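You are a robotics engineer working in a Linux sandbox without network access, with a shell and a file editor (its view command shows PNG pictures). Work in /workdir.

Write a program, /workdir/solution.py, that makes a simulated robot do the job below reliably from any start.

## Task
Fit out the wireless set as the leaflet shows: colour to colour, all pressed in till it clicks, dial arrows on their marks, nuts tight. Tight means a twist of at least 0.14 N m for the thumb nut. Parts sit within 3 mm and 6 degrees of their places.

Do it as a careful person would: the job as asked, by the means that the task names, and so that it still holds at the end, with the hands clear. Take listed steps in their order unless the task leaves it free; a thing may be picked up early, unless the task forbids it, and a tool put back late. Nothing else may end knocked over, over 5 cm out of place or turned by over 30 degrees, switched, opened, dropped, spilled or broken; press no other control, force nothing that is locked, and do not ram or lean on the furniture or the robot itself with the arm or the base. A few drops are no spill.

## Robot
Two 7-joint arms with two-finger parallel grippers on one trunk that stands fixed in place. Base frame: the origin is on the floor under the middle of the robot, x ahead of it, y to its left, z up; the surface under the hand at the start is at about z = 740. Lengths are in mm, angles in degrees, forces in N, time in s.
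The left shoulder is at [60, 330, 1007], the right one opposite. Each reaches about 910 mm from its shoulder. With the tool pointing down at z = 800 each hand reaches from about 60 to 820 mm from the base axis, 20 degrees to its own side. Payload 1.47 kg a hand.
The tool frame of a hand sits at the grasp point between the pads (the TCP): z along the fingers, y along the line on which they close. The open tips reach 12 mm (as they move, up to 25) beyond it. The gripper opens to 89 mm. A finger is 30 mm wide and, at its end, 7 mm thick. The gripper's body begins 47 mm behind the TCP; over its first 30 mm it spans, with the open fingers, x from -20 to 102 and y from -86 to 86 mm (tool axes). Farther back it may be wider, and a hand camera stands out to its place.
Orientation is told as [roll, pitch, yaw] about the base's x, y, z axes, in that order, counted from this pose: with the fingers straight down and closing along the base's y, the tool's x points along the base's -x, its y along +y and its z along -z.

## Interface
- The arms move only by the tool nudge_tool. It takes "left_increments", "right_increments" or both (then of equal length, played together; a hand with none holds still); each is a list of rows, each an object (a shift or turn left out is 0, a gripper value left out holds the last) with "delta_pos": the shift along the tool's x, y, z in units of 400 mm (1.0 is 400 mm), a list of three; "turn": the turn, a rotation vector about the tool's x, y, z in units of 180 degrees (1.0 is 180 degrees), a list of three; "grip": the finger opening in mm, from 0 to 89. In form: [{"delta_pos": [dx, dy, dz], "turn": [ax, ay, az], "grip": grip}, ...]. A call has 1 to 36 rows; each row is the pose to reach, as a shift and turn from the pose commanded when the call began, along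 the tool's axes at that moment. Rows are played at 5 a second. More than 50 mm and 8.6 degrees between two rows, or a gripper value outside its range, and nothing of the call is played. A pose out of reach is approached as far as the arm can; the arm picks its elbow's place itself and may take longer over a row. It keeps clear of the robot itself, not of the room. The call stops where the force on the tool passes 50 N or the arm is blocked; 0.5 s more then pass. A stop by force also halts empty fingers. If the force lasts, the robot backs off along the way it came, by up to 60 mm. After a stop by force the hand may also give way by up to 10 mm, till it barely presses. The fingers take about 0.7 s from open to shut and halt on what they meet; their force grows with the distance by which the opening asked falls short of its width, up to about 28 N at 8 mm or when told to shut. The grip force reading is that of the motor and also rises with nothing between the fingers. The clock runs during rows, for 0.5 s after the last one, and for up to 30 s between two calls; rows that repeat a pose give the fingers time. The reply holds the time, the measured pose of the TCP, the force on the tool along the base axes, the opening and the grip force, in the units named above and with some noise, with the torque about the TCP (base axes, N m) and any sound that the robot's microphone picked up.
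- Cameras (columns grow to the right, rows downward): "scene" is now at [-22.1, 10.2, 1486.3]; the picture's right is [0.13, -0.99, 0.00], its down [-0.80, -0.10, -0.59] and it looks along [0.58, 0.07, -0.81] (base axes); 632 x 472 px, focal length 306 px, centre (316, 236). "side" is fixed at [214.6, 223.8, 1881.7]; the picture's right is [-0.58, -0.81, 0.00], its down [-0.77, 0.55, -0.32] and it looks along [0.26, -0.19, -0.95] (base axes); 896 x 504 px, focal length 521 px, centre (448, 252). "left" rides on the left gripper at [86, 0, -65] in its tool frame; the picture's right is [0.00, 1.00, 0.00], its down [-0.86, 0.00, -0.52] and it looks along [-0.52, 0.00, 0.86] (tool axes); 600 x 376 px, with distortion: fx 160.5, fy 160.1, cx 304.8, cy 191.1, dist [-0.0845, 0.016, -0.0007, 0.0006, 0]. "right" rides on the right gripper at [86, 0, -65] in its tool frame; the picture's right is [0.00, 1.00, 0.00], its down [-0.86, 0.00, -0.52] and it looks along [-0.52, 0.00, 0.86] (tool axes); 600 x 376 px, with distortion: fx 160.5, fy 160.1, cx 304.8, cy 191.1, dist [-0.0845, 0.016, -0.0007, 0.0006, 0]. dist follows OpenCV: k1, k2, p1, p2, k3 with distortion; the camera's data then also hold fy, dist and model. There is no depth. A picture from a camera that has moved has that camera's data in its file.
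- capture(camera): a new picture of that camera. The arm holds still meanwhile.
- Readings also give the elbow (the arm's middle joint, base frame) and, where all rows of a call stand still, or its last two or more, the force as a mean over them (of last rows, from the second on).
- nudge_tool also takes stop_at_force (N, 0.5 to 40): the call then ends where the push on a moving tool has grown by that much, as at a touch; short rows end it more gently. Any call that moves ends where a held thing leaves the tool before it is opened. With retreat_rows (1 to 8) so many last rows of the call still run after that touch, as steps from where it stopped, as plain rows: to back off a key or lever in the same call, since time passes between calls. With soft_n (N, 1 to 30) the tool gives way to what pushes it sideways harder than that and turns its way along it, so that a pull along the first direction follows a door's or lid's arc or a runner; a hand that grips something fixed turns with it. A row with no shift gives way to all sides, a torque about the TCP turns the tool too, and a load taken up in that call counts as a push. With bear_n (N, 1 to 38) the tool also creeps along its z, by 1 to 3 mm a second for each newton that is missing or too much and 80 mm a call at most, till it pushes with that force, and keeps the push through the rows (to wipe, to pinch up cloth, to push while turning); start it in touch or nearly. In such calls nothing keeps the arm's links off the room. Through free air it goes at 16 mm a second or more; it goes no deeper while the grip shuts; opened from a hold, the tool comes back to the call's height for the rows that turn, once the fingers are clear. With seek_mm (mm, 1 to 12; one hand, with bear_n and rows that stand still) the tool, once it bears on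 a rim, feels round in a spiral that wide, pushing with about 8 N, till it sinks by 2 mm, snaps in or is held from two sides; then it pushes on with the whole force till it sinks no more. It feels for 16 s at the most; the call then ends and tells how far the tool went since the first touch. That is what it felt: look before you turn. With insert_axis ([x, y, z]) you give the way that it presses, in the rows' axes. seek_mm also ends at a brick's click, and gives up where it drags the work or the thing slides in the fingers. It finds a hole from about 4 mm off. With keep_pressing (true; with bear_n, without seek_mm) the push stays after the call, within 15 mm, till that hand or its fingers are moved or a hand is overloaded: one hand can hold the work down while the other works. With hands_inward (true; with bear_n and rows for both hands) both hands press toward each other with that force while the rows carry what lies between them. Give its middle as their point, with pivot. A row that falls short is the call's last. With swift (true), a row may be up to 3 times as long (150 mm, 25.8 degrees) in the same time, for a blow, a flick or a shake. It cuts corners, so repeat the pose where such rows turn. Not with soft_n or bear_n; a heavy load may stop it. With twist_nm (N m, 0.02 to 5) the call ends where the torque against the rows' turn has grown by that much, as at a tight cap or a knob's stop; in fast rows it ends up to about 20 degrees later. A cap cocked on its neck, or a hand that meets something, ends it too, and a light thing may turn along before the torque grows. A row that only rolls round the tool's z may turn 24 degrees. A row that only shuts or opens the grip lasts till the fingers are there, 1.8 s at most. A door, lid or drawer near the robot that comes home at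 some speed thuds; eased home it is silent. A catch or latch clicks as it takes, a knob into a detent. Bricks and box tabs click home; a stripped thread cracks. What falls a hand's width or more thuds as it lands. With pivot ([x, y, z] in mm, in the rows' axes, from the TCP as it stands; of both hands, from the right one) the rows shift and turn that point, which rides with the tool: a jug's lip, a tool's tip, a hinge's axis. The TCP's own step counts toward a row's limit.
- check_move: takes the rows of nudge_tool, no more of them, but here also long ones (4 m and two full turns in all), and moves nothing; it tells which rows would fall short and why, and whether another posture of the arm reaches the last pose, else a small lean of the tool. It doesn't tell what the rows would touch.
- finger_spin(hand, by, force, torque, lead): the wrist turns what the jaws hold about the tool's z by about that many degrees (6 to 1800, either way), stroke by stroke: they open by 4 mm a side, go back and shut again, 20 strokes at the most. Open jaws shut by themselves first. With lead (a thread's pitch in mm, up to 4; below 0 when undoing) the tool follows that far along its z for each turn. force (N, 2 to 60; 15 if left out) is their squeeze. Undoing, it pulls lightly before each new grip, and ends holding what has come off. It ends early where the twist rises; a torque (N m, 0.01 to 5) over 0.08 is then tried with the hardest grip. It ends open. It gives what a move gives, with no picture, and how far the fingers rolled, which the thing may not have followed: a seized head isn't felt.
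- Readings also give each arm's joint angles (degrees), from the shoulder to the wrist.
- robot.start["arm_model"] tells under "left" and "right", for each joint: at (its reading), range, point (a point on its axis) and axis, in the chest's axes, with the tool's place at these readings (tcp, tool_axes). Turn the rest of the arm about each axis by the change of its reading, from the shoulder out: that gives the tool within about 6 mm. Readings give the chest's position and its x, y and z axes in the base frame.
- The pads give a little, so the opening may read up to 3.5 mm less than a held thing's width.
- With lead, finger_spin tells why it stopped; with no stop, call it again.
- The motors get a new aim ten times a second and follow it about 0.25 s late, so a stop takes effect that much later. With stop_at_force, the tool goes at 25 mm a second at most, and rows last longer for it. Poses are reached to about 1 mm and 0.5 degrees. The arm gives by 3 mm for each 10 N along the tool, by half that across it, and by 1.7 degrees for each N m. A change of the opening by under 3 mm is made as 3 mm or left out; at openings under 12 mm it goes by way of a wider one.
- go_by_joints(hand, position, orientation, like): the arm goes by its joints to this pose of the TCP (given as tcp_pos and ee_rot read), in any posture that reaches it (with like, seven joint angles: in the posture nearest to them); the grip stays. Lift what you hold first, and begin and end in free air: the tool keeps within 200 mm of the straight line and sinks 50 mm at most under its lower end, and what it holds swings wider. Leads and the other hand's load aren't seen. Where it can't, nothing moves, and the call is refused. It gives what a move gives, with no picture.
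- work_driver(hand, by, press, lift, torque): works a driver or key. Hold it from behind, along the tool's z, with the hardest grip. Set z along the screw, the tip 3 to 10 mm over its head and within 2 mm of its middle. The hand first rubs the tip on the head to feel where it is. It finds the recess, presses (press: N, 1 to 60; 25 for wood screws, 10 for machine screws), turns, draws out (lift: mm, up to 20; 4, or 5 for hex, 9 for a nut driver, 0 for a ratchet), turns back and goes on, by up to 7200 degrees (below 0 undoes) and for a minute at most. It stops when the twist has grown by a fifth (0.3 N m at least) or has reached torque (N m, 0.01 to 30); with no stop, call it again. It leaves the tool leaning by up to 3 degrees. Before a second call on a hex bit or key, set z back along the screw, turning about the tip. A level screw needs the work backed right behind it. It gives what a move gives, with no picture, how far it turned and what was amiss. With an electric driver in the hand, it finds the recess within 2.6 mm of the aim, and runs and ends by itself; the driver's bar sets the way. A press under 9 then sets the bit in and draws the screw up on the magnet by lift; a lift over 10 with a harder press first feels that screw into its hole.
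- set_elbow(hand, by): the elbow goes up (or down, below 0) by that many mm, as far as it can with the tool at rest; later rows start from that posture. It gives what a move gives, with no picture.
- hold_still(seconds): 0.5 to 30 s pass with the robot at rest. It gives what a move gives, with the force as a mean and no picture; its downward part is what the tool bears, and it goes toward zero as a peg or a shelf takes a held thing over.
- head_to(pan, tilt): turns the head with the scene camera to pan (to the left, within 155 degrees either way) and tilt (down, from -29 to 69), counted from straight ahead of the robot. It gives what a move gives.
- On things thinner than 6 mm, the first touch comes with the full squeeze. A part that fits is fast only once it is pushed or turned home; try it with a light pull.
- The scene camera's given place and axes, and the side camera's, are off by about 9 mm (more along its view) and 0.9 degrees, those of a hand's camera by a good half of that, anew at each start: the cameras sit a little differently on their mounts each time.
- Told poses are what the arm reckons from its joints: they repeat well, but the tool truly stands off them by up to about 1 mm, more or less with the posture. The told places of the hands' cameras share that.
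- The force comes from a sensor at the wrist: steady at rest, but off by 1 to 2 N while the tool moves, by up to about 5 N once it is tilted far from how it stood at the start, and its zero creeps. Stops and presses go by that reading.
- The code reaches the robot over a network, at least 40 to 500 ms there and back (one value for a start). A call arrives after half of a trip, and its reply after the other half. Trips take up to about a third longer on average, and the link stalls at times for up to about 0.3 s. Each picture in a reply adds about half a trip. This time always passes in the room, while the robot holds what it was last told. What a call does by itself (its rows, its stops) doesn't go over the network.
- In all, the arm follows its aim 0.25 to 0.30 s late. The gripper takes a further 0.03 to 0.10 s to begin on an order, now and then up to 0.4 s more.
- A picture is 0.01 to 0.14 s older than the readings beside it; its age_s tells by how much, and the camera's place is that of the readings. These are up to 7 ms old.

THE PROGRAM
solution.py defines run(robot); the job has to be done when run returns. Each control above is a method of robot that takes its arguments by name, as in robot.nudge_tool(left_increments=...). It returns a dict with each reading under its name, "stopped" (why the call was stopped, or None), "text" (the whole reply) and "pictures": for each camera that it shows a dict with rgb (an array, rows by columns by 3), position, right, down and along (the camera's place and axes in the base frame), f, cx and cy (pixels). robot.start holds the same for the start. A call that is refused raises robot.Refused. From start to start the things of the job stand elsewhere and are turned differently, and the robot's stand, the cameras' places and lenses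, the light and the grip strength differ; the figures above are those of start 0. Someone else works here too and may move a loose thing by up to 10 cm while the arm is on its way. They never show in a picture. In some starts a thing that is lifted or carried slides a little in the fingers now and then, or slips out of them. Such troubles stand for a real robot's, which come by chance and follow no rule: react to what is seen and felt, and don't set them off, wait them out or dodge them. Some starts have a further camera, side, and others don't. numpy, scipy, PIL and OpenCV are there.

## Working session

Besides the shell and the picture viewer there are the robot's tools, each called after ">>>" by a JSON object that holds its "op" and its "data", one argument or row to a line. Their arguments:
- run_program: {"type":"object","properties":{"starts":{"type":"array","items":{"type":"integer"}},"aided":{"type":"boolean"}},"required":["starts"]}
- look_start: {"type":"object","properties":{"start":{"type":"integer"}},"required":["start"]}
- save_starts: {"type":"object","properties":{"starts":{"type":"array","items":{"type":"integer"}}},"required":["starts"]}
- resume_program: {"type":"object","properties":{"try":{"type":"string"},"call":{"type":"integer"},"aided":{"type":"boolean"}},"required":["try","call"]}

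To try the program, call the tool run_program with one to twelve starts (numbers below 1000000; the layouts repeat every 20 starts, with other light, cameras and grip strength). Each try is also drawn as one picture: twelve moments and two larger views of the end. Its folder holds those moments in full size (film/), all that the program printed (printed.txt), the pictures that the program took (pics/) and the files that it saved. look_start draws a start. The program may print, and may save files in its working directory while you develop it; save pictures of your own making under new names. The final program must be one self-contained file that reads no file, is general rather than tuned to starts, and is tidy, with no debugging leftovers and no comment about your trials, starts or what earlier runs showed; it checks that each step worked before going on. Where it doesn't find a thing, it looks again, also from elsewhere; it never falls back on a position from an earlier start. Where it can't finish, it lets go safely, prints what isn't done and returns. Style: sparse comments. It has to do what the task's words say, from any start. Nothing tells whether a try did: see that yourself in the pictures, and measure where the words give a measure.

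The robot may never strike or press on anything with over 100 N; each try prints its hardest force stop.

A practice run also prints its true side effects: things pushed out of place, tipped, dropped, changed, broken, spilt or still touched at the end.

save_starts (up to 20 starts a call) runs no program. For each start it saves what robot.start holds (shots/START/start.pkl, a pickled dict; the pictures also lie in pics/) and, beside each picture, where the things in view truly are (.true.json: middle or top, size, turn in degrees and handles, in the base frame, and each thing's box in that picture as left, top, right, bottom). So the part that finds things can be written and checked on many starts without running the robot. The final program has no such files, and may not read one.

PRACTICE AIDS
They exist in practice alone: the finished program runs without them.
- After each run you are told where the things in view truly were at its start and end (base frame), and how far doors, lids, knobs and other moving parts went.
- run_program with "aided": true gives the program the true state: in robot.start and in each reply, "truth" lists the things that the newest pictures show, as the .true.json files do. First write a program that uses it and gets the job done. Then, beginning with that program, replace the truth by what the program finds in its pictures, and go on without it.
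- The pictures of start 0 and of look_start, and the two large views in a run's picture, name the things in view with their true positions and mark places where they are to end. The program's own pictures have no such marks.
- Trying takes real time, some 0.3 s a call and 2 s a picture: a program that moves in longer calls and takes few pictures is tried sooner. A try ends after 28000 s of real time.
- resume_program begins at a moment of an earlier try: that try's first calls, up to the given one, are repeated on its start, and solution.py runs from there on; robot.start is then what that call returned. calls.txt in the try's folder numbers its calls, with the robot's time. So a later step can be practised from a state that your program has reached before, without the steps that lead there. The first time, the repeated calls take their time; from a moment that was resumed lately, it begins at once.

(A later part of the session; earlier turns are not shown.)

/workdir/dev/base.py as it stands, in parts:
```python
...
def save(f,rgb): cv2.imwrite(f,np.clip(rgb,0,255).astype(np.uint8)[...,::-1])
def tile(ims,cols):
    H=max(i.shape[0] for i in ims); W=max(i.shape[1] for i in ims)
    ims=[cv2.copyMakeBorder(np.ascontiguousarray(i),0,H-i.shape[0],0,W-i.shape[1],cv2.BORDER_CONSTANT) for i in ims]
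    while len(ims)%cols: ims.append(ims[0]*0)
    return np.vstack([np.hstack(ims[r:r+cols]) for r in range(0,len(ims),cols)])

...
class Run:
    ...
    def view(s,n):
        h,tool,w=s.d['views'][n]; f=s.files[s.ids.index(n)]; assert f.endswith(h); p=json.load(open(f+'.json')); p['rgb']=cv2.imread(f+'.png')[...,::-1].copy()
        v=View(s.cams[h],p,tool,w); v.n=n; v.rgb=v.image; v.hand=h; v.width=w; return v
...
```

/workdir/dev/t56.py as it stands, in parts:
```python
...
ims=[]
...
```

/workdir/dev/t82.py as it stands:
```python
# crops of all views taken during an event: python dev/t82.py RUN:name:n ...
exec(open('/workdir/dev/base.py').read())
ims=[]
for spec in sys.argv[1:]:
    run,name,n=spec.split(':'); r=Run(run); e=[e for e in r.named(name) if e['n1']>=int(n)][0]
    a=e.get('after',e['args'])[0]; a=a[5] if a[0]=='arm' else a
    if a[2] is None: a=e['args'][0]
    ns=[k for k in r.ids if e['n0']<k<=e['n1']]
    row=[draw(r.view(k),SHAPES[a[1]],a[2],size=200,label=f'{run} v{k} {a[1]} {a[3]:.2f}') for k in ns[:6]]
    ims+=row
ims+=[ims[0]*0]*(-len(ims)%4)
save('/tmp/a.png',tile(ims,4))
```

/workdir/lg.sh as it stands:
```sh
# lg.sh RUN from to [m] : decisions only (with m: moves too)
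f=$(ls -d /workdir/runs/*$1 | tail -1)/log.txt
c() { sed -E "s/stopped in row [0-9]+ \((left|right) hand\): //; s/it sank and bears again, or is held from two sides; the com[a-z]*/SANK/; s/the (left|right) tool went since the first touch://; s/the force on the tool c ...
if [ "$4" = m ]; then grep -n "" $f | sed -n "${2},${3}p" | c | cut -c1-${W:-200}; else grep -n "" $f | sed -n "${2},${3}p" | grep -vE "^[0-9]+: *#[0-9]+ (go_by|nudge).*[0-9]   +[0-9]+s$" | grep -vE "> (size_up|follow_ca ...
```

```bash
cd /workdir && cat src/j_arm.py && cat dev/wrap.py
```

```text
# ---------------------------------------------------------------- the arms

CAMERA = pose(np.array([[0, 1, 0], [-0.8551, 0, -0.5184], [-0.5184, 0, 0.8551]]).T, [86, 0, -65])
BODY = np.array([(x, y, -63, 17) for x in (-6, 6) for y in (-33, 0, 33)]
                + [(0, -20, -105, 33), (0, 20, -105, 33), (0, 0, -145, 46), (0, 0, -200, 47), (0, 0, -255, 50), (92, 0, -74, 19), (62, 0, -105, 18)], float)
LIMB = np.array([np.eye(7)[a] * (1 - share) + np.eye(7)[b] * share
                 for a, b, share in ((4, 3, 0), (4, 3, 0.25), (4, 3, 0.5), (4, 3, 0.75), (4, 3, 1), (2, 0, 0.1), (2, 0, 0.5))])
LIMB_RADII = np.array([70, 62, 62, 62, 68, 62, 62.0])
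TRUNK = post(75, 700, 1070, 60, 330) + post(75, 700, 1070, 60, -330) + post(60, 700, 1560, -30, 0) + box((-300, 160), (-700, 700), (0, 745))


def finger_spheres(width):
    """Centres and radii of spheres that fill both fingers; the first eight are the tips' corners."""
    finger = [(x, y, 0, 0) for x in (-15, 15) for y in (0, 7)] + [(x, 3.5, 3.5, 3.5) for x in (-11.5, -4, 4, 11.5)]
    finger += [(x, 4.5, back, 4.5) for x in (-10.5, 0, 10.5) for back in (12, 22, 33)]
    finger += [(x, 8.5, back, 8.5) for x in (-5, 5) for back in (48, 61)] + [(0, 19, 62, 10), (0, 31, 72, 11)]
    return np.array([(x, side * (width / 2 + y), tip_reach(width) - back, r) for x, y, back, r in finger for side in (-1, 1)])


FINGERS = np.array([finger_spheres(width) for width in range(90)])


def clearance(frames, spheres, world):
    return np.min(world.distance(carry(frames, spheres[..., :3])) - spheres[..., 3], axis=-1)


def balls(centres, radii):
    return Solids(pose(pos=centres), np.outer(radii, (0.95, 0.95, 0.9)), np.ones(len(radii)))


class Arm:
    def __init__(self, robot, hand, state):
        self.robot, self.hand, self.state, self.camera = robot, hand, state, Camera()
        self.kin = Kinematics(robot.start["arm_model"][hand], pose(np.array(state["chest axes"]).T, state["chest position"]))
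        self.side = np.sign(self.kin.shoulder[1])
        self.aim, self.stopped, self.trail = self.tool, None, [self.q] * 8
        self.load, self.hold, self.grasp, self.other = None, None, None, None

    @property
    def tool(self):
        return pose(from_angles(self.state[f"{self.hand}_ee_rot"]), self.state[f"{self.hand}_tcp_pos"])

    @property
    def q(self):
        return np.array(self.state[f"{self.hand}_joint angles"], float)

    @property
    def width(self):
        return self.state[f"{self.hand}_grip_width"]

    @property
    def force(self):
        return np.array(self.state[f"{self.hand}_contact_force"])

    @property
    def clicks(self):
        return self.state["clicks"]

    def call(self, control, **arguments):
        try:
            reply = getattr(self.robot, control)(**arguments)
        except self.robot.Refused as refusal:
            raise Trouble(f"{control} was refused: {refusal}") from None
        self.state.update({key: value for key, value in reply.items() if key.startswith(HANDS)})
        self.listen(reply)
        self.stopped = reply["stopped"]
        if self.load:
            self.load.frame = self.tool @ self.hold

    def listen(self, reply):
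        self.state["clicks"] += any(line.startswith("heard") and ("snap" in line or "click" in line) for line in reply["text"].splitlines())

    def capture(self):
        reply = self.robot.capture(camera=self.hand)
        self.listen(reply)
        return View(self.camera, reply["pictures"][self.hand], self.tool, self.width)

    def rows(self, targets, grip=None, step=30.0):
        """Rows that lead from the commanded pose through the targets."""
        frames = [self.aim]
        for target in targets:
            start, way = frames[-1], untwist(inverse(frames[-1]) @ target)
            count = int(max(1, np.ceil(np.linalg.norm(way[:3]) / step), np.ceil(np.linalg.norm(way[3:]) / min(8, step))))
            frames += [between(start, target, (k + 1) / count) for k in range(count)]
        if len(frames) > 37:
            return self.rows(targets, grip, step * 1.1)
        ways = [untwist(inverse(self.aim) @ frame) for frame in frames[1:]]
        extra = {} if grip is None else {"grip": float(np.clip(grip, 0, 89))}
        return [{"delta_pos": (way[:3] / 400).tolist(), "turn": (way[3:] / 180).tolist(), **extra} for way in ways]

    def arrive(self, target):
        miss = untwist(inverse(target) @ self.tool)
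        there = not self.stopped and np.linalg.norm(miss[:3]) < 1.6 and np.linalg.norm(miss[3:]) < 1
        self.aim = target if there else self.tool
        return there

    def nudge(self, *targets, grip=None, step=30.0, **options):
        """Move in straight lines; gives whether the tool got there."""
        self.call("nudge_tool", **{f"{self.hand}_increments": self.rows(targets, grip, step)}, **options)
        return self.arrive(targets[-1])

    def move(self, *targets, grip=None, step=10.0):
        """Move through free air, and make up for a miss."""
        if not (self.nudge(*targets, grip=grip, step=step) or self.stopped):
            self.nudge(targets[-1], step=step)
        if self.stopped:
            raise Trouble(f"the {self.hand} hand was stopped: {self.stopped}")

    def bear(self, force, seek):
        """Feel downward for a hole and push into it."""
        down = (-self.aim[2, :3]).tolist()
        self.call("nudge_tool", **{f"{self.hand}_increments": self.rows([self.aim] * 3)}, bear_n=force, seek_mm=seek, insert_axis=down)
        self.aim = self.tool

    def touch(self, depth, force=4):
        """Go down slowly, by so much at most, till something is felt."""
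        self.nudge(shifted(self.aim, -depth * Z), stop_at_force=force, step=1.3)

    def push(self, force, depth=12.0):
        """Press down in steps till it clicks, steering against the arm's sideways give; gives how far the tool sank."""
        start, zero, clicks = self.tool, self.force, self.clicks
        target = shifted(self.aim, -5 * Z)
        for _ in range(14):
            self.nudge(target, target, step=2.5)
            self.aim = self.tool if self.stopped else target
            load, sunk = self.force - zero, start[2, 3] - self.tool[2, 3]
            here = shifted(start, -sunk * Z)
            if self.stopped or self.clicks > clicks or load[2] > force - 1.5 or sunk > depth:
                break
            lead = untwist(inverse(self.tool) @ shifted(target, 0.3 * load * (1, 1, 0)))
            target = here @ twist(lead * min(load[2] + 8, force) / load[2]) if load[2] > 4 else shifted(target, -4 * Z)
        stopped = self.stopped
        self.nudge(here, step=5)
        self.stopped = self.stopped or stopped
        return sunk

    def grip(self, width):
        self.call("nudge_tool", **{f"{self.hand}_increments": [{"grip": float(np.clip(width, 0, 89))}]})

    def spheres(self):
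        load = [] if self.load is None else [np.pad(carry(self.hold, self.load.kind.shape.skin[::5, :3]), ((0, 0), (0, 1)), constant_values=3)]
        return np.concatenate([finger_spheres(self.width)[np.r_[0:8, 34:46]], BODY] + load)

    def solids(self):
        limb = balls(LIMB @ self.kin.forward(self.q)[1], LIMB_RADII)
        hand = (gripper_solids(self.width) + balls(BODY[6:, :3], BODY[6:, 3])).moved(self.tool)
        return limb + hand + (self.load.solids if self.load else Solids())

    def limb_clearance(self, places, world):
        return np.min((world + TRUNK).distance(LIMB[:5] @ places) - LIMB_RADII[:5], axis=-1)

    def reach(self, tools, world, near=None, step=10.0, cling=1.0, spare=4.0):
        """For each tool pose the cost of its best posture (infinite without one), and that posture."""
        costs, best = np.full(len(tools), np.inf), np.zeros((len(tools), 7))
        index, q, slack = self.kin.postures(tools, step) if len(tools) else ([], None, None)
        if not len(index):
            return costs, best
        places, room = self.kin.forward(q)[1], np.minimum(q - self.kin.low, self.kin.high - q)
        cost = (np.sum((np.maximum(25 - room, 0) / 12) ** 2, axis=1) + (np.maximum(30 - slack, 0) / 16) ** 2 + (np.maximum(slack - 390, 0) / 45) ** 2
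                + (np.maximum(20 - np.abs(q[:, 5]), 0) / 12) ** 2 + (np.maximum(1300 - places[:, 3, 2], 0) / 170) ** 2
                + (np.maximum(8 - np.abs(q[:, 1]), 0) / 8) ** 2 + (q[:, 2] / 80) ** 2 + np.abs(q[:, 4]) / 200)
        if near is not None:
            cost += cling * (np.max(np.abs(q - near), axis=1) / 100 + np.sum(np.abs(q - near)[:, :6], axis=1) / 300)
        order = np.lexsort((cost, index))
        order = order[(np.arange(len(order)) - np.searchsorted(index[order], index[order]) < 6) & (slack[order] > spare) & (room[order].min(axis=1) > 6)]
        order = order[self.limb_clearance(places[order], world[(world.halves.max(axis=1) > 50) | (world.frames[:, 2, 3] > 920)]) > 8][::-1]
        costs[index[order]], best[index[order]] = cost[order], q[order]
        return costs, best

    def room_at(self, q, world):
        """The tool's places in these postures, and how far the arm keeps from things and from itself."""
        tools, places = self.kin.forward(q)
        spheres = self.spheres()
        points = carry(tools, spheres[:, :3])
        own = np.linalg.norm(points[:, :, None] - (LIMB[3:] @ places)[:, None], axis=-1) - LIMB_RADII[3:]
        hand = np.minimum((world + TRUNK).distance(points), own.min(axis=-1) + 20) - spheres[:, 3]
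        return tools[:, :3, 3], np.minimum(hand.min(axis=-1), self.limb_clearance(places, world))

    def way_cost(self, a, b, world, bounds):
        """What it costs to turn the joints evenly from a to b: more for passing near things, infinite for coming too near."""
        turn = np.abs(b - a).max()
        points, gap = self.room_at(np.linspace(a, b, int(turn / 4) + 3), world)
        gone = np.linspace(0, 1, len(gap)) * (np.linalg.norm(points[-1] - points[0]) + turn)
        need, wish = (np.minimum(most, np.minimum(gap[0] + rate * gone, gap[-1] + rate * gone[::-1]) - 3) for most, rate in ((16, 0.1), (45, 0.25)))
        outside = 0 if bounds is None else np.sum(~bounds(points) & (np.minimum(gone, gone[::-1]) > 70))
        return turn + 40 + np.maximum(wish - gap, 0).sum() + 30 * outside if np.all(gap >= need) else np.inf

    def stations(self, start, goal, world, spare):
        """Postures by which a way may pass: above its ends, high over the table, where the arm came by, and so many at random."""
        dice, found = np.random.default_rng(spare), []
        for q, tool in zip((start, goal), self.kin.forward([start, goal])[0]):
            inward = unit((np.array([480, self.side * 100, 0]) - tool[:3, 3]) * (1, 1, 0))
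            lifts = shifted(tool, np.array([(up * Z + aside * inward) for up in (0, 50, 110, 190, 280) for aside in (0, 60, 140)])[1:])
            found += [self.reach(lifts, world, q, 4.0, 3.0)]
        high = pose(spin(Z, np.arange(0, 360, 45))[:, None] @ TOOL_DOWN, [(430, self.side * y, 1080) for y in (0, 180, 360)])
        found += [self.reach(high.reshape(-1, 4, 4), world, (start + goal) / 2)]
        anywhere = np.linspace(start, goal, spare) + dice.normal(0, 25, (spare, 7))
        anywhere = anywhere[(self.kin.margin(anywhere) > 8) & np.all(self.kin.forward(anywhere)[0][:, (0, 2), 3] > (230, 900), axis=1)]
        postures = np.concatenate([q[np.isfinite(cost)] for cost, q in found] + [anywhere, self.trail[-8:]])
        points, gap = self.room_at(postures, world)
        return postures[(gap > np.where(np.arange(len(gap))[::-1] < 8, 12, 20)) & (points[:, 2] < 1250)]

    def find_way(self, goal, world, bounds):
        """The postures along the cheapest clear way to the goal; a stretch is checked only once a way needs it."""
        start = self.q
        if self.way_cost(start, goal, world, bounds) < np.abs(goal - start).max() + 80:
            return [goal]
        for spare in (0, 400):
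            nodes = [start, goal, *self.stations(start, goal, world, spare)]
            costs, known = np.abs(np.array(nodes)[:, None] - nodes).max(axis=-1) + 40, set()
            while len(known) < 200 + spare:
                before, way = dijkstra(costs, indices=1, return_predecessors=True)[1], [0]
                while way[-1] not in (1, -9999):
                    way.append(before[way[-1]])
                if way[-1] != 1:
                    break
                unknown = [pair for pair in zip(way, way[1:]) if pair not in known]
                if not unknown:
                    return [nodes[k] for k in way[1:]]
                for a, b in sorted(unknown, key=min):
                    costs[a, b] = costs[b, a] = self.way_cost(nodes[a], nodes[b], world, bounds)
                    known.add((a, b))
                    if np.isinf(costs[a, b]):
                        break
        raise Trouble("no clear way")

    def astray(self, q):
        """Whether the arm is far from this posture; the first and third joints may stand in for each other."""
        off = self.q - q
        return np.abs(np.r_[off[[1, 3, 4, 5, 6]], off[0] + off[2], off[0] / 3]).max() > 15

    def swing(self, q, tool):
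        """Go by the joints, in stages short enough to keep near straight lines."""
        path, turn = self.kin.forward(np.linspace(self.q, q, 11))[0], np.abs(q - self.q).max()
        points = path[:, :3, 3]
        bulge = np.linalg.norm(points - np.linspace(points[0], points[-1], 11), axis=1).max()
        if bulge < 140 and points[:, 2].min() > points[[0, -1], 2].min() - 30:
            with suppress(Trouble):
                self.call("go_by_joints", hand=self.hand, position=tool[:3, 3].tolist(), orientation=to_angles(tool[:3, :3]), like=q.tolist())
                return self.arrive(tool)
        if turn < 30:
            before, after = self.room_at(np.array([self.q, q]), self.other.solids())[1]
            if after < min(before, 70):
                raise Trouble("the arms would come too close")
            return self.nudge(*path[2:-1:2], tool, step=20, stop_at_force=8)
        half = (self.q + q) / 2
        self.swing(half, path[5])
        if not (self.stopped or self.astray(half)):
            self.swing(q, tool)

    def travel(self, q, tool, world, bounds, stages):
        """Follow a clear way of at most so many stages to the tool pose, planning anew where the arm strays from it."""
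        for _ in range(3):
            way = self.find_way(q, world, bounds)
            if len(way) > stages:
                raise Trouble("the way is too winding")
            for via in way:
                self.trail.append(self.q)
                force, target = self.force, tool if via is q else self.kin.forward(via)[0]
                self.swing(via, target)
                if np.linalg.norm(self.force - force) > 8 and np.linalg.norm((self.tool - target)[:3, 3]) > 3 and not self.stopped:
                    self.nudge(shifted(self.aim, 20 * unit(self.force - force)), step=5)
                    self.stopped = "it met something"
                if self.stopped:
                    raise Trouble(f"the {self.hand} arm was stopped: {self.stopped}")
                if self.astray(via):
                    break
            if np.abs(untwist(inverse(tool) @ self.tool)).max() < 5:
                return
        raise Trouble(f"the {self.hand} arm did not get there")




# ================================================================ DEV WRAPPER
import os, pickle, time, traceback, functools
np.set_printoptions(precision=1, suppress=True, linewidth=200)
LOG = open('log.txt', 'w'); EVENTS = []; DEPTH = [0]; STATE = {'n': 0, 't': 0, 'truth': [], 'job': None}
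def log(*a): print(' ' * DEPTH[0] + ' '.join(map(str, a)), file=LOG, flush=True)
def claim(n=40):
    for k in range(n):
        try: os.close(os.open(f'/tmp/claim_{k}', os.O_CREAT | os.O_EXCL)); return k
        except FileExistsError: pass
    return 0
class Proxy:
    def __init__(s, r): s.r = r; s.start = r.start; s.Refused = r.Refused
    def __getattr__(s, name):
        def f(**kw):
            t = time.time(); STATE['n'] += 1
            if STATE['t'] > 4800: raise RuntimeError('too long')
            try: r = getattr(s.r, name)(**kw)
            except s.r.Refused as e:
                log('REFUSED', name, str(e)[:90], *([np.round(kw['like']), 'from', np.round(STATE['q' + kw['hand']])] if 'like' in kw else [])); raise
            if r.get('truth'): STATE['truth'] = r['truth']
            if name == 'capture': return r
            STATE['t'] = r['time']; STATE.update({'q' + h: r[h + '_joint angles'] for h in HANDS})
            if 'like' in kw and np.abs(np.subtract(kw['like'], STATE['q' + kw['hand']])).max() > 8: log('STRAYED', np.round(kw['like']), np.round(STATE['q' + kw['hand']]))
            h = kw.get('hand') or ('left' if 'left_increments' in kw else 'right')
            extra = [l[:110] for l in r['text'].split('\n') if l and not l.startswith(('left_', 'right_', 'time', 'chest', 'head pan', 'stopped', 'truth')) and 'joints allow' not in l and 'camera moved' not in l]
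            opts = {k: v for k, v in kw.items() if k in ('stop_at_force', 'bear_n', 'seek_mm', 'twist_nm', 'by')}
            log(f"#{STATE['n']} {name[:5]} {h[0]} t={r['time']:.0f}", np.array(r[h + '_tcp_pos']), np.round(r[h + '_ee_rot']), 'F', np.array(r[h + '_contact_force']), 'g', r[h + '_grip_width'],
                opts or '', (r['stopped'] or '').replace('stopped in row','row').replace('; the commanded pose is now the measured one','').replace(' hand)',')')[:70], extra or '', '%.0fs' % (time.time() - t))
            return r
        return f
def fr(f):
    if f is None: return 'None'
    return f"{f[:3, 3]} z{(f[:3, 2] * 100).round().astype(int)} x{np.degrees(np.arctan2(f[1, 0], f[0, 0])):.0f}"
def truth_of(part):
    if part.frame is None: return ''
    c = [t for t in STATE['truth'] if 'centre' in t and part.kind.name in t['name']]
    if not c: return ''
    t = min(c, key=lambda t: np.linalg.norm(t['centre'] - part.frame[:3, 3]))
    return f"| T-off {np.array(t['centre']) - part.frame[:3, 3]} " + ' '.join(f'{k}={t[k]}' for k in t if k in ('turn', 'tilt', 'turn_deg', 'tilt_deg', 'yaw'))
def brief(x):
    if isinstance(x, Part): return f'<{x.kind.name} {fr(x.frame)} s={x.score:.2f} {truth_of(x)}>'
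    if isinstance(x, Arm): return x.hand + (' ' + brief(x.load) if x.load else '')
    if isinstance(x, Seat): return f'seat {x.kind.name}'
    if isinstance(x, Grip): return f'grip {x.arm.hand} w{x.width:.0f} {fr(x.frame)}'
    if isinstance(x, Move): return f'move {x.cost:.1f} {[brief(g) for g in x.grips]} -> {fr(x.target)} {"SEAT" if x.seat else "REST"}'
    if isinstance(x, View): return f'v{x.n}'
    if isinstance(x, Kind): return x.name
    if isinstance(x, np.ndarray): return fr(x) if x.shape == (4, 4) else str(x) if x.size < 5 else f'arr{x.shape}'
    if isinstance(x, (list, tuple)): return '[' + ' '.join(map(brief, x[:5])) + ']'
    if isinstance(x, float): return f'{x:.2f}'
    if isinstance(x, Solids): return ''
    return str(x)[:60]
def plain(x):
    if isinstance(x, Part): return ('part', x.kind.name, x.frame, x.score, x.seat is not None)
    if isinstance(x, Arm): return ('arm', x.hand, x.tool, x.width, x.hold, plain(x.load), x.q)
    if isinstance(x, View): return ('view', x.n)
    if isinstance(x, Seat): return ('seat', x.kind.name, x.frame)
    if isinstance(x, Kind): return ('kind', x.name)
    if isinstance(x, Grip): return ('grip', x.arm.hand, x.frame, x.width)
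    if isinstance(x, Move): return ('move', x.cost, plain(x.grips), x.target, x.seat is not None)
    if isinstance(x, (list, tuple)): return [plain(y) for y in x]
    if isinstance(x, Solids): return None
    return x
def dump():
    j = STATE['job']
    if j and j.room:
        r = j.room; sol = lambda s: (s.frames, s.halves, s.rounded)
        pickle.dump(dict(events=EVENTS, views=VIEWS, cams={a.hand: (a.camera.mount, a.camera.steel) for a in j.arms},
                         room=dict(holders=sol(r.holders), case=r.case, trays=r.trays, extras=sol(r.extras), back=sol(r.back), stands=sol(r.stands), near=r.near, far=r.far, left=r.left, right=r.right),
                         start={k: v for k, v in j.arms[0].robot.start.items() if k != 'pictures'}), open('events.pkl', 'wb'))
def traced(owner, name, after=True):
    f = getattr(owner, name) if owner else globals()[name]
    @functools.wraps(f)
    def g(*a, **k):
        args = a[1:] if owner else a
        if owner in (Fitter, Lookout, Handler): STATE['job'] = a[0]
        before = [brief(x) for x in args]; log('>', name, *before); DEPTH[0] += 1; c = time.process_time()
        ev = dict(name=name, n0=STATE['n'], args=plain(args), parts=plain(STATE['job'].parts) if STATE['job'] else None); EVENTS.append(ev)
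        try:
            r = f(*a, **k)
        except Trouble as e:
            DEPTH[0] -= 1; log('!', name, 'TROUBLE', e); ev.update(n1=STATE['n'], trouble=str(e)); dump(); raise
        DEPTH[0] -= 1; ev.update(n1=STATE['n'], after=plain(args), result=plain(r), truth=STATE['truth'])
        if after: log('<', name, '' if r is None else brief(r), *[brief(x) for x, b in zip(args, before) if brief(x) != b], 'cpu %.1f' % (time.process_time() - c))
        if name in ('advance', 'survey'): dump()
        return r
    setattr(owner, name, g) if owner else globals().__setitem__(name, g)
VIEWS = {}
_capture = Arm.capture
def capture(self):
    v = _capture(self); v.n = STATE['n']; VIEWS[v.n] = (self.hand, v.tool, self.width)
    off = np.linalg.norm(v.told[:3, 3] - (v.tool @ CAMERA)[:3, 3])
    return v
Arm.capture = capture
_init = Trouble.__init__
def _trouble(self, *a): _init(self, *a); log('~', str(a[0])[:100]) if 'refused' not in a[0] else None
Trouble.__init__ = _trouble
for _n in TRACE_LOOK.split(): traced(Lookout, _n)
for _n in TRACE_FIT.split(): traced(Fitter, _n)
for _n in TRACE_HAND.split(): traced(Handler, _n)
traced(None, 'fit_hold')
for _n in ('route', 'put_aside', 'in_the_way', 'snatch'): traced(Planner, _n)
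traced(None, 'best_spin'); traced(Arm, 'push')
_leaflet, _run = leaflet, run
def run(robot):
    k = claim(); log('BEGIN', k, time.strftime('%X'), os.getcwd())
    try:
        if SUBSETS:
            seats = leaflet(); seats = [seats[i] for i in SUBSETS[k % len(SUBSETS)]]
            Fitter(Proxy(robot)).fit_out(seats)
            print([(s.kind.name, s.done) for s in seats])
        else: _run(Proxy(robot))
    except Exception:
        log(traceback.format_exc()); print(traceback.format_exc()[-500:])
    dump()
    import resource
    log('END', time.strftime('%X'), 'cpu %.0f' % time.process_time(), 'rss', resource.getrusage(resource.RUSAGE_SELF).ru_maxrss // 1024, 't', STATE['t'])
```

```bash
cd /workdir && cat lm.sh; python dev/sm.py 015 606 | cut -c1-1500; grep -n "silver valve" runs/015_start606/log.txt | grep -E "> (advance|insert|pick_up|lay_down)|TROUBLE" | cut -c1-200 | head -50
```

```text
W=230 bash /workdir/lg.sh $1 $2 $3 m | grep -v "go_by\|STRAYED\|REFUSED\|> \(size_up\|fit_hold\|best_spin\|route\|let_go\|study\|find\|sweep\|review\|close_on\|inspect\|recover\|height_in\|press_home\|in_the_way\|put_aside\)\|< \(let_go\|study_hold\|find\|sweep\|recover\|review\|close_on\)" | sed "${4:-s/| T-off[^>]*>/>/g}; s/stopped in row [0-9]* ([a-z]* hand)://; s/row [0-9]* ([a-z]*)://; s/it sank and bears again, or is held from two sides/SANK/; s/\[stops so far[^]]*\]//; s/nudge //" | cut -c1-${C:-175}
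606 knob:moved@324,h; knob:lost@411; silverV:rest,moved@1042,rest,lost@1121; blueV:noway@1206,noway@1227,rest,press,press,loose@1442,rv,press,press,loose@1641; silverV:miss@1750,miss@1777,rv,rv,rv; silverV:lost@1989,rv,rv,rv,lost@2149,lost@2179,rv,rv,rv,rv; orangeV:rest,rv,rv,rv {'STRAYED': 19, 'REFUSED': 16, '~ no clear way': 2} END 04:02:51 cpu 351 rss 600 t 3512.9
969:> advance <silver valve [514.4 443.  777.5] z[-100   -7    3] x-177 s=0.54 | T-off [-110.4  102.   -18.5] yaw=-73.0 tilt=83> seat silver valve
992: > lay_down left <silver valve [514.1 442.4 833. ] z[-100   -8    4] x-179 s=0.51 | T-off [-110.1  102.6  -74. ] yaw=-73.0 tilt=83> arr(24, 4, 4)
1012:> advance <silver valve [463.9 439.3 804. ] z[  0   0 100] x105 s=0.51 | T-off [-59.9 105.7 -45. ] yaw=-73.0 tilt=83> seat silver valve
1041: ! close_on TROUBLE the silver valve has moved
1042:! advance TROUBLE the silver valve has moved
1045:> advance <silver valve [466.4 438.  804. ] z[  0   0 100] x-159 s=0.61 | T-off [ -1.4 235.  -45. ] yaw=32.0 tilt=84> seat silver valve
1068: > lay_down left <silver valve [465.6 434.8 829.9] z[ -7 -99  13] x-8 s=0.54 | T-off [ -0.6 238.2 -70.9] yaw=32.0 tilt=84> arr(24, 4, 4)
1100:> advance <silver valve [402.4 544.7 759.1] z[-96  25  13] x171 s=0.45 | T-off [ 62.6 128.3  -0.1] yaw=32.0 tilt=84> seat silver valve
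1120: ! inspect TROUBLE the silver valve was not where it had been seen
1121:! advance TROUBLE the silver valve was not where it had been seen
1124:> advance <silver valve [463.9 439.3 804. ] z[  0   0 100] x-73 s=0.54 | T-off [  1.1 233.7 -45. ] yaw=32.0 tilt=84> seat silver valve
1158: > insert left <silver valve [462.4 439.7 859.4] z[  0   0 100] x169 s=0.64 | T-off [   2.6  233.3 -100.4] yaw=32.0 tilt=84> seat silver valve arr(1, 4, 4)
1725:> advance <silver valve [468.5 657.1 759.1] z[-84  52  13] x153 s=0.32 | T-off [-3.5 15.9 -0.1] yaw=32.0 tilt=84> seat silver valve
1749: ! close_on TROUBLE the silver valve was not caught
1750:! advance TROUBLE the silver valve was not caught
1753:> advance <silver valve [463.3 672.9 759. ] z[-71  69  13] x151 s=0.58 | T-off [ 1.7  0.1 -0. ] yaw=32.0 tilt=84> seat silver valve
1776: ! close_on TROUBLE the silver valve was not caught
1777:! advance TROUBLE the silver valve was not caught
1828:> advance <silver valve [463.8 674.9 759. ] z[-72  68  13] x151 s=0.60 | T-off [ 1.2 -0.9 -1. ] yaw=32.0 tilt=84> seat silver valve
1967:> advance <silver valve [392.8 186.4 858.4] z[ 29 -71  64] x-59 s=0.30 | T-off [ 81.2 490.6 -83.4] yaw=42.0 tilt=139> seat silver valve
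1988: ! inspect TROUBLE the silver valve was not where it had been seen
1989:! advance TROUBLE the silver valve was not where it had been seen
2126:> advance <silver valve [ 728.3 -342.1  779.6] z[-65 -15 -74] x0 s=0.32 | T-off [-254.3 1019.1   -4.6] yaw=42.0 tilt=139> seat silver valve
2148: ! inspect TROUBLE the silver valve was not where it had been seen
2149:! advance TROUBLE the silver valve was not where it had been seen
2152:> advance <silver valve [ 731.3 -333.6  778.7] z[-79   4 -61] x1 s=0.31 | T-off [-257.3 1010.6   -3.7] yaw=42.0 tilt=139> seat silver valve
2178: ! inspect TROUBLE the silver valve was not where it had been seen
2179:! advance TROUBLE the silver valve was not where it had been seen
```

```bash
cd /workdir && C=210 bash lm.sh 015_start606 1012 1100 "s/| T-off[^>]*>/>/g" | head -70; echo ......; C=210 bash lm.sh 015_start606 1725 1966 "s/| T-off[^>]*>/>/g" | grep -v "< size_up\|< look\|> look" | head -70
```

```text
1012:> advance <silver valve [463.9 439.3 804 ] z[0 0 100] x105 s=0.51 > seat silver valve
1014:  #720 l t=1452 [471.6 411.8 878.6] [0 -45 105] g 88.8
1021:  < size_up True <silver valve [466.4 438 804 ] z[0 0 100] x105 s=0.61 >
1022: < inspect [v722 v725 v728] <silver valve [466.4 438 804 ] z[0 0 100] x105 s=0.61 >
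1025:  < best_spin [[466.4 438 804 ] z[0 0 100] x-160 0.52]
1028:  #731 l t=1467 [443.6 419.3 847.6] [-1 -24 30] F [-1.2 -5.8 12.7] g 88.4
1029:  ~ the left arm was stopped: it met something
1032:  < best_spin [[466.4 438 804 ] z[0 0 100] x-159 0.38]
1035: < route move 1.1 [grip left w44 [2.9 -0.5 31 ] z[-25 5 -97] x170] -> [403.3 -40.1 867 ] z[0 0 100] x-2 SEAT
1040:  ~ the silver valve has moved
1041: ! close_on TROUBLE the silver valve has moved
1042:! advance TROUBLE the silver valve has moved
1045:> advance <silver valve [466.4 438 804 ] z[0 0 100] x-159 s=0.61 > seat silver valve
1053:  < size_up True <silver valve [466.2 434.9 775 ] z[-7 -99 13] x-8 s=0.54 >
1054: < inspect [v739 v742 v745] <silver valve [466.2 434.9 775 ] z[-7 -99 13] x-8 s=0.54 >
1058: < route move 4.4 [grip left w44 [-3.4 6.5 27.3] z[33 -63 -71] x118] -> [463.9 439.3 804 ] z[0 0 100] x-178 REST
1062:  #749 l t=1490 [463.3 398.2 805.7] [0 38 -94] g 62.8
1063:  #750 l t=1492 [464.3 408.9 785.6] [0 38 -94] g 62.8 {saf: 7}  
1064:  #751 l t=1494 [464.4 408.8 785.8] [0 38 -94] g 42.8
1066: #752 l t=1495 [464.3 409.1 797.7] [0 38 -94] g 42.8
1067: #753 l t=1496 [463.7 408.8 840.7] [0 38 -94] F [-0.1 0.6 0 ] g 42.8
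1068: > lay_down left <silver valve [465.6 434.8 829.9] z[-7 -99 13] x-8 s=0.54 > arr(24, 4, 4)
1071:  #756 l t=1501 [464.3 446.4 849.4] [-0 -45 -90] F [0.4 0.6 -1.3] g 42.8
1074:   < fit_hold [[464 432.6 815.9] z[0 0 100] x-28 0.62 0.44]
1075:   > show_hold left <silver valve [464.3 439.2 822.1] z[0 0 100] x-28 s=0.54 >
1078:    #760 r t=1507 [329.7 -440.7 1129.6] [0 0 -120] g 88.8
1084:    < fit_hold [[424 56.8 960.3] z[1 1 100] x-88 0.60 0.50]
1085:   < show_hold  left <silver valve [424 56.8 960.3] z[1 1 100] x-88 s=0.54 >
1089:  #770 l t=1520 [467.4 442.6 851.8] [-0 -44 -135] g 42.8
1090:  #771 l t=1520 [467.3 442.6 851.9] [-0 -44 -135] g 42.8
1091:  #772 l t=1522 [466.9 442.5 839.5] [-0 -44 -135] F [0.1 0.4 -1.2] g 42.8 {saf: 4}  
1092:  #773 l t=1524 [467.4 442.6 834.7] [-0 -44 -135] g 42.8 {saf: 3}  FORCE asked; t 
1094:   #774 l t=1525 [467.4 442.5 834.7] [-0 -44 -135] g 57.6
1095:   #775 l t=1526 [472.1 448.1 841.7] [-0 -44 -135] g 57.6
1096:   #776 l t=1527 [491.2 466.6 870.4] [-0 -44 -135] g 57.6
1098: < lay_down  left
1099:< advance  <silver valve [463.9 439.3 804 ] z[0 0 100] x-73 s=0.54 >
1100:> advance <silver valve [402.4 544.7 759.1] z[-96 25 13] x171 s=0.45 > seat silver valve
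......
1725:> advance <silver valve [468.5 657.1 759.1] z[-84 52 13] x153 s=0.32 > seat silver valve
1735: < inspect [v1211 v1214 v1217] <silver valve [463.3 672.9 759 ] z[-71 69 13] x151 s=0.58 >
1739: < route move 11.8 [grip left w26 [-19 5.8 -34 ] z[96 -29 0] x-56, grip right w44 [7.1 1.6 27.3] z[-69 -16 -71] x-167] -> [448.9 439.3 804 ] z[0 0 100] x-133 REST
1743:  #1221 l t=2184 [486.6 635.4 794.4] [-15 -8 136] g 38.4
1744:  #1222 l t=2185 [485.6 644 773.7] [-15 -8 136] F [0 0.2 0 ] g 38.4 {saf: 7}  
1745:  #1223 l t=2186 [485.6 643.9 773.9] [-15 -8 136] g 29.2
1746:  #1224 l t=2187 [485.6 643.9 773.8] [-15 -8 136] g 37.6
1747:  #1225 l t=2190 [486.8 627.5 814.8] [-15 -8 136] F [0.4 0.3 0 ] g 37.6
1748:  ~ the silver valve was not caught
1749: ! close_on TROUBLE the silver valve was not caught
1750:! advance TROUBLE the silver valve was not caught
1753:> advance <silver valve [463.3 672.9 759 ] z[-71 69 13] x151 s=0.58 > seat silver valve
1755:  #1226 l t=2191 [486.8 627.5 814.7] [-15 -8 136] g 88.8
1763: < inspect [v1228 v1231 v1234] <silver valve [463.2 673.2 759 ] z[-71 69 13] x151 s=0.56 >
1767: < route move 13.3 [grip left w26 [-18.3 0.7 -40 ] z[87 -3 50] x178, grip right w44 [6.5 3.4 27.3] z[-62 -33 -71] x-152] -> [448.9 439.3 804 ] z[0 0 100] x-148 REST
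1770:  #1237 l t=2205 [502.7 634.6 789.9] [0 38 -44] g 34.8
1771:  #1238 l t=2207 [493.4 644.3 772.1] [0 38 -44] g 34.8 {saf: 7}  
1772:  #1239 l t=2208 [493.5 644.2 772.2] [0 38 -44] F [0.3 -0.4 1 ] g 32.0
1773:  #1240 l t=2209 [493.5 644.2 772.2] [0 38 -44] g 34.8
1774:  #1241 l t=2211 [513.5 624.7 808.1] [0 37 -44] g 34.8
1775:  ~ the silver valve was not caught
1776: ! close_on TROUBLE the silver valve was not caught
1777:! advance TROUBLE the silver valve was not caught
1782:  #1242 l t=2212 [513.4 624.8 807.8] [0 37 -44] g 88.4
1803:  #1274 r t=2247 [330.4 -439.7 1130.5] [-0 0 30] g 88.8
1828:> advance <silver valve [463.8 674.9 759 ] z[-72 68 13] x151 s=0.60 > seat silver valve
1839: < inspect [v1305 v1308 v1311] <silver valve [463.2 674.6 759 ] z[-72 68 13] x151 s=0.46 >
1843: < route move 15.5 [grip left w26 [-20.4 6.2 -34 ] z[96 -29 0] x65, grip right w44 [-2.1 -7 27.3] z[21 68 -71] x73] -> [448.9 439.3 804 ] z[0 0 100] x-13 REST
1845: < in_the_way
1846: > snatch <silver valve [463.2 674.6 759 ] z[-72 68 13] x151 s=0.46 >
1847: < snatch [1.95 grip left w55 [-18 9.3 -24.8] z[98 -16 -14] x91]
1851:  #1315 l t=2310 [475.5 640.6 794.2] [-6 -4 97] g 74.4
1852:  #1316 l t=2312 [477 649.3 774.4] [-6 -4 97] g 74.4 {saf: 7}  
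1853:  #1317 l t=2314 [477.6 646.3 775.5] [-7 -4 98] F [-1.6 -6.2 4 ] g 44.8
1855: #1318 l t=2315 [476.9 650.1 786 ] [-6 -4 97] F [0 0.6 -1.1] g 36.4
1856: #1319 l t=2317 [476.8 649.1 826.2] [-6 -4 97] F [0.7 -0.1 -7.5] g 28.8
1857: #1320 l t=2318 [476.9 649.2 826.4] [-6 -4 97] F [-0.1 -1.3 -13.7] g 28.8
1859:  #1321 l t=2320 [477.8 650.2 857.8] [-6 -4 97] g 0.0  the held thing left the tool 
1860:  ~ the silver valve slipped out
1861:  > seek_near <silver valve None s=0.46 > [477.1 671.5 843 ]
1862:   #1322 l t=2321 [477.7 650.4 857.9] [-6 -4 97] g 88.4
1871:  < seek_near 
1873:< advance  <silver valve None s=0.46 >
1927:  ~ the arms would come too close
1960:  ~ the arms would come too close
```

```bash
cd /workdir && sed -n 1014,1030p runs/015_start606/log.txt | cut -c1-220; cat dev/t59.py | head -20; python dev/t82.py 015_start606:inspect:1305 015_start606:seek_near:1322 2>&1 | tail -3
```

```text
  #720 nudge l t=1452 [471.6 411.8 878.6] [  0. -45. 105.] F [-0.1  0.1  0.9] g 88.8    1s
  #721 go_by l t=1453 [468.8 431.1 859.2] [  0. -24. 120.] F [0.4 0.1 0.6] g 88.8    1s
  #723 go_by l t=1455 [ 430.3  359.7 1080.1] [  -0.    0. -180.] F [ 0.1  0.7 -0.1] g 88.8    2s
  #724 go_by l t=1456 [468.9 448.2 858.9] [  -0.  -24. -120.] F [ 0.4  0.8 -0.5] g 88.8    2s
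  #726 go_by l t=1458 [470.2 387.9 969.2] [   0.  -24. -120.] F [ 0.1  0.6 -0.3] g 88.8    1s
  #727 go_by l t=1460 [455.8 444.1 859.9] [  0. -24. -30.] F [ 0.6  0.  -0.7] g 88.8    2s
  > size_up <silver valve [463.9 439.3 804. ] z[  0   0 100] x105 s=0.51 | T-off [-59.9 105.7 -45. ] yaw=-73.0 tilt=83> [v722 v725 v728]
  < size_up True <silver valve [466.4 438.  804. ] z[  0   0 100] x105 s=0.61 | T-off [-62.4 107.  -45. ] yaw=-73.0 tilt=83> cpu 0.1
 < inspect [v722 v725 v728] <silver valve [466.4 438.  804. ] z[  0   0 100] x105 s=0.61 | T-off [-62.4 107.  -45. ] yaw=-73.0 tilt=83> cpu 0.4
 > find_key <silver valve [466.4 438.  804. ] z[  0   0 100] x105 s=0.61 | T-off [-62.4 107.  -45. ] yaw=-73.0 tilt=83> [v722 v725 v728]
  > best_spin silver valve [466.4 438.  804. ] z[  0   0 100] x105 [v722 v725 v728] 
  < best_spin [[466.4 438.  804. ] z[  0   0 100] x-160 0.52] cpu 0.3
  #729 go_by l t=1462 [459.3 383.6 969.3] [  0. -24. -30.] F [-0.2  0.3 -0.6] g 88.8    2s
  #730 go_by l t=1465 [446.1 424.2 832.3] [ -1. -24.  30.] F [-3.8 -5.9 22.7] g 81.6    4s
  #731 nudge l t=1467 [443.6 419.3 847.6] [ -1. -24.  30.] F [-1.2 -5.8 12.7] g 88.4    2s
  ~ the left arm was stopped: it met something
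  #732 go_by l t=1468 [458.5 437.2 823.6] [ 0. -7. 30.] F [ 0.   1.5 -0.8] g 88.8    2s
# crops of a part at events: python dev/t59.py RUN name:n0 ...
exec(open('/workdir/dev/base.py').read())
ims=[]
for spec in sys.argv[1:]:
    run,name,n=spec.split(':'); r=Run(run); e=[e for e in r.named(name) if e['n1']>=int(n)][0]
    a=e.get('after',e['args'])[0]; a=a[5] if a[0]=='arm' else a
    f=e['result'][0] if name=='fit_hold' else a[2]
    ns=[v[1] for v in e['args'][1] if v[0]=='view']
    row=[draw(r.view(k),SHAPES[a[1]],f,size=200,label=f'{run} v{k} {a[1]}') for k in ns[:5]]
    ims+=row+[row[0]*0]*(5-len(row))
save('/tmp/a.png',tile(ims,5))
         ~~~~^^^^^^^^^^^^^^^^^^^^^^^^^^^^^^^^^^^^^^^^^^^^^^^^^^^^^^^^^^^^^^^^^^^^^^^^^^^^
  File "<string>", line 30, in draw
TypeError: 'NoneType' object is not subscriptable
```

View /tmp/a.png

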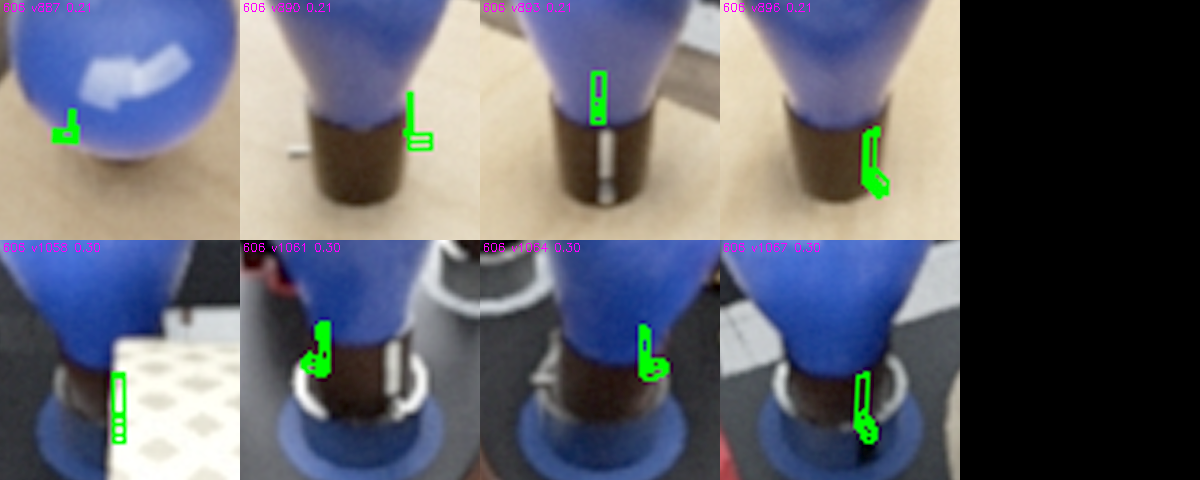

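```bash
cd /workdir && cat dev/base.py | sed -n 1,80p | cut -c1-200; ls runs/015_start606/pics | sed -n 1,5p
```

```text
import pickle,glob,time,sys,json,os
for _f in sorted(glob.glob('/workdir/src/*.py')):
    exec(compile(open(_f).read(),_f,'exec'))
np.set_printoptions(precision=2,suppress=True,linewidth=170)
def new_mounts(): return {c:Camera() for c in ('left','right')}
def load(f,cams):
    p=pickle.load(open(f,'rb')); c=p['cam']; l=p['last']
    if c not in HANDS: return None
    v=View(cams[c],p,pose(from_angles(l[c+'_ee_rot']),l[c+'_tcp_pos']),l[c+'_grip_width']); v.file=f; v.raw=p; v.rgb=p['rgb']; v.hand=c; v.width=l[c+'_grip_width']
    return v
def ortho(v,F,x0,x1,y0,y1,z,s):
    xs,ys=np.meshgrid(np.arange(x0,x1,1/s),np.arange(y1,y0,-1/s))
    P=carry(F,np.stack([xs,ys,xs*0+z],-1).reshape(-1,3)).reshape(xs.shape+(3,))
    return v.sample(v.project(P))
def save(f,rgb): cv2.imwrite(f,np.clip(rgb,0,255).astype(np.uint8)[...,::-1])
def tile(ims,cols):
    H=max(i.shape[0] for i in ims); W=max(i.shape[1] for i in ims)
    ims=[cv2.copyMakeBorder(np.ascontiguousarray(i),0,H-i.shape[0],0,W-i.shape[1],cv2.BORDER_CONSTANT) for i in ims]
    while len(ims)%cols: ims.append(ims[0]*0)
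    return np.vstack([np.hstack(ims[r:r+cols]) for r in range(0,len(ims),cols)])

def dataset(n,kinds=('low',)):
    M,F=pickle.load(open(f'/workdir/ds/cal{n}.pkl','rb'))
    V=[load(f,M) for f in sorted(glob.glob(f'/workdir/ds/{n}/shot_*.pkl')) if any(k in f for k in kinds)]
    V=[v for v in V if v]
    T=pickle.load(open(f'/workdir/ds/truth{n}.pkl','rb'))
    return V,F,T

def draw(v,shape,frame,R=None,size=160,g=.7,label=''):
    c=frame[:3,3]; R=R or np.abs(shape.skin[:,:3]).max()*1.35+4; s=size/2/R
    d=unit(c-v.eye); r=unit(np.cross(d,Z)); u=np.cross(r,d)
    xs,ys=np.meshgrid((np.arange(size)-size/2)/s,(size/2-np.arange(size))/s)
    im=cv2.remap(v.rgb,v.project(c+xs[...,None]*r+ys[...,None]*u).astype(np.float32),None,cv2.INTER_CUBIC); im=(255*(im/255.)**g).astype(np.uint8)
    P=sightlines(shape,frame[None],v,Solids())[1]-v.eye; P=P/(P@d)[:,None]*np.linalg.norm(c-v.eye)
    for x,y in zip(P@r,P@u): cv2.circle(im,(int((size/2+x*s)*16),int((size/2-y*s)*16)),10,(0,255,0),-1,cv2.LINE_AA,4)
    if label: cv2.putText(im,label,(2,11),0,.38,(255,0,255),1)
    return im
def kind_of(name):
    for k in SHAPES:
        if k in name: return k
def nearest_views(V,c,cover,n=6):
    W=[v for v in V if v.shows(c[None]+8*Z,cover)[0]]
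    return sorted(W,key=lambda v:np.linalg.norm(v.eye-c))[:n]

class Run:
    def __init__(s,name):
        s.dir=sorted(glob.glob(f'/workdir/runs/*{name}'))[-1]; d=s.d=pickle.load(open(s.dir+'/events.pkl','rb')); s.events=d['events']
        s.cams={h:Camera(*d['cams'][h]) for h in HANDS}; r=d['room']; s.room=Room(r['case'],r['trays']); s.start=d['start']
        s.room.__dict__.update({k:(Solids(*v) if k in('extras','back','holders','stands') else v) for k,v in r.items()}); s.room.stands=s.room.stands if 'stands' in r else s.room.back
        s.ids=sorted(d['views']); s.files=sorted((f[:-4] for f in glob.glob(s.dir+'/pics/*.png') if '/000_' not in f),key=lambda f:int(f.split('/')[-1].split('_')[0]))
    def view(s,n):
        h,tool,w=s.d['views'][n]; f=s.files[s.ids.index(n)]; assert f.endswith(h); p=json.load(open(f+'.json')); p['rgb']=cv2.imread(f+'.png')[...,::-1].copy()
        v=View(s.cams[h],p,tool,w); v.n=n; v.rgb=v.image; v.hand=h; v.width=w; return v
    def views(s,a,b): return [s.view(n) for n in s.ids if a<n<=b]
    def named(s,name): return [e for e in s.events if e['name']==name]
    def parts(s,e): return [Part(KINDS[k],f,sc,True if st else None) for _,k,f,sc,st in e['parts']]
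def zoom(v,c,R,size=330,g=.7,label=''):
    s=size/2/R; d=unit(c-v.eye); r=unit(np.cross(d,Z)); u=np.cross(r,d)
    xs,ys=np.meshgrid((np.arange(size)-size/2)/s,(size/2-np.arange(size))/s)
    im=cv2.remap(v.rgb,v.project(c+xs[...,None]*r+ys[...,None]*u).astype(np.float32),None,cv2.INTER_CUBIC); im=(255*(im/255.)**g).astype(np.uint8)
    if label: cv2.putText(im,label,(2,11),0,.38,(255,0,255),1)
    return im
def arms_of(r):
    class R: start=r.start
    st=dict(r.start,clicks=0); return [Arm(R,h,st) for h in HANDS]
def put(arm,q,w):
    st=arm.state; t=arm.kin.forward(np.array(q,float))[0]; st[arm.hand+'_joint angles']=q; st[arm.hand+'_ee_rot']=to_angles(t[:3,:3]); st[arm.hand+'_tcp_pos']=t[:3,3]; st[arm.hand+'_grip_width']=w
def wire(v,solids,im=None,col=(0,255,0)):
    im=v.image.copy() if im is None else im
    for f,h,rd in zip(solids.frames,solids.halves,solids.rounded):
        if rd: L=[np.c_[circle(40)[:,:2]*h[0],np.full(40,s*h[2])] for s in (-1,1)]
        else:
            c=np.array(list(itertools.product((-1,1),repeat=3)))*h; L=[np.linspace(c[i],c[j],150) for i in range(8) for j in range(i) if bin(i^j).count('1')==1]
        P=carry(f,np.concatenate(L)); P=P[unit(P-v.eye)@v.frame[:3,2]>.3]
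        for x,y in v.project(P):
            if 0<=x<600 and 0<=y<376: im[int(y),int(x)]=col
    return im
000_left.json
000_left.png
000_right.json
000_right.png
000_scene.json
```

```bash
cd /workdir && cat > dev/t90.py <<'E'
# raw views: python dev/t90.py RUN n n n
exec(open('/workdir/dev/base.py').read())
r=Run(sys.argv[1]); ims=[]
for n in sys.argv[2:]:
    n=min(r.ids,key=lambda k:abs(k-int(n))); im=(255*(r.view(n).image/255.)**.7).astype(np.uint8); cv2.putText(im,f'v{n}',(2,14),0,.5,(255,0,255),1); ims.append(im)
save('/tmp/a.png',tile(ims,2 if len(ims)<5 else 3))
E
python dev/t90.py 015_start606 728 733 1308 1311 1305 1327
```

```text
(no output)
```

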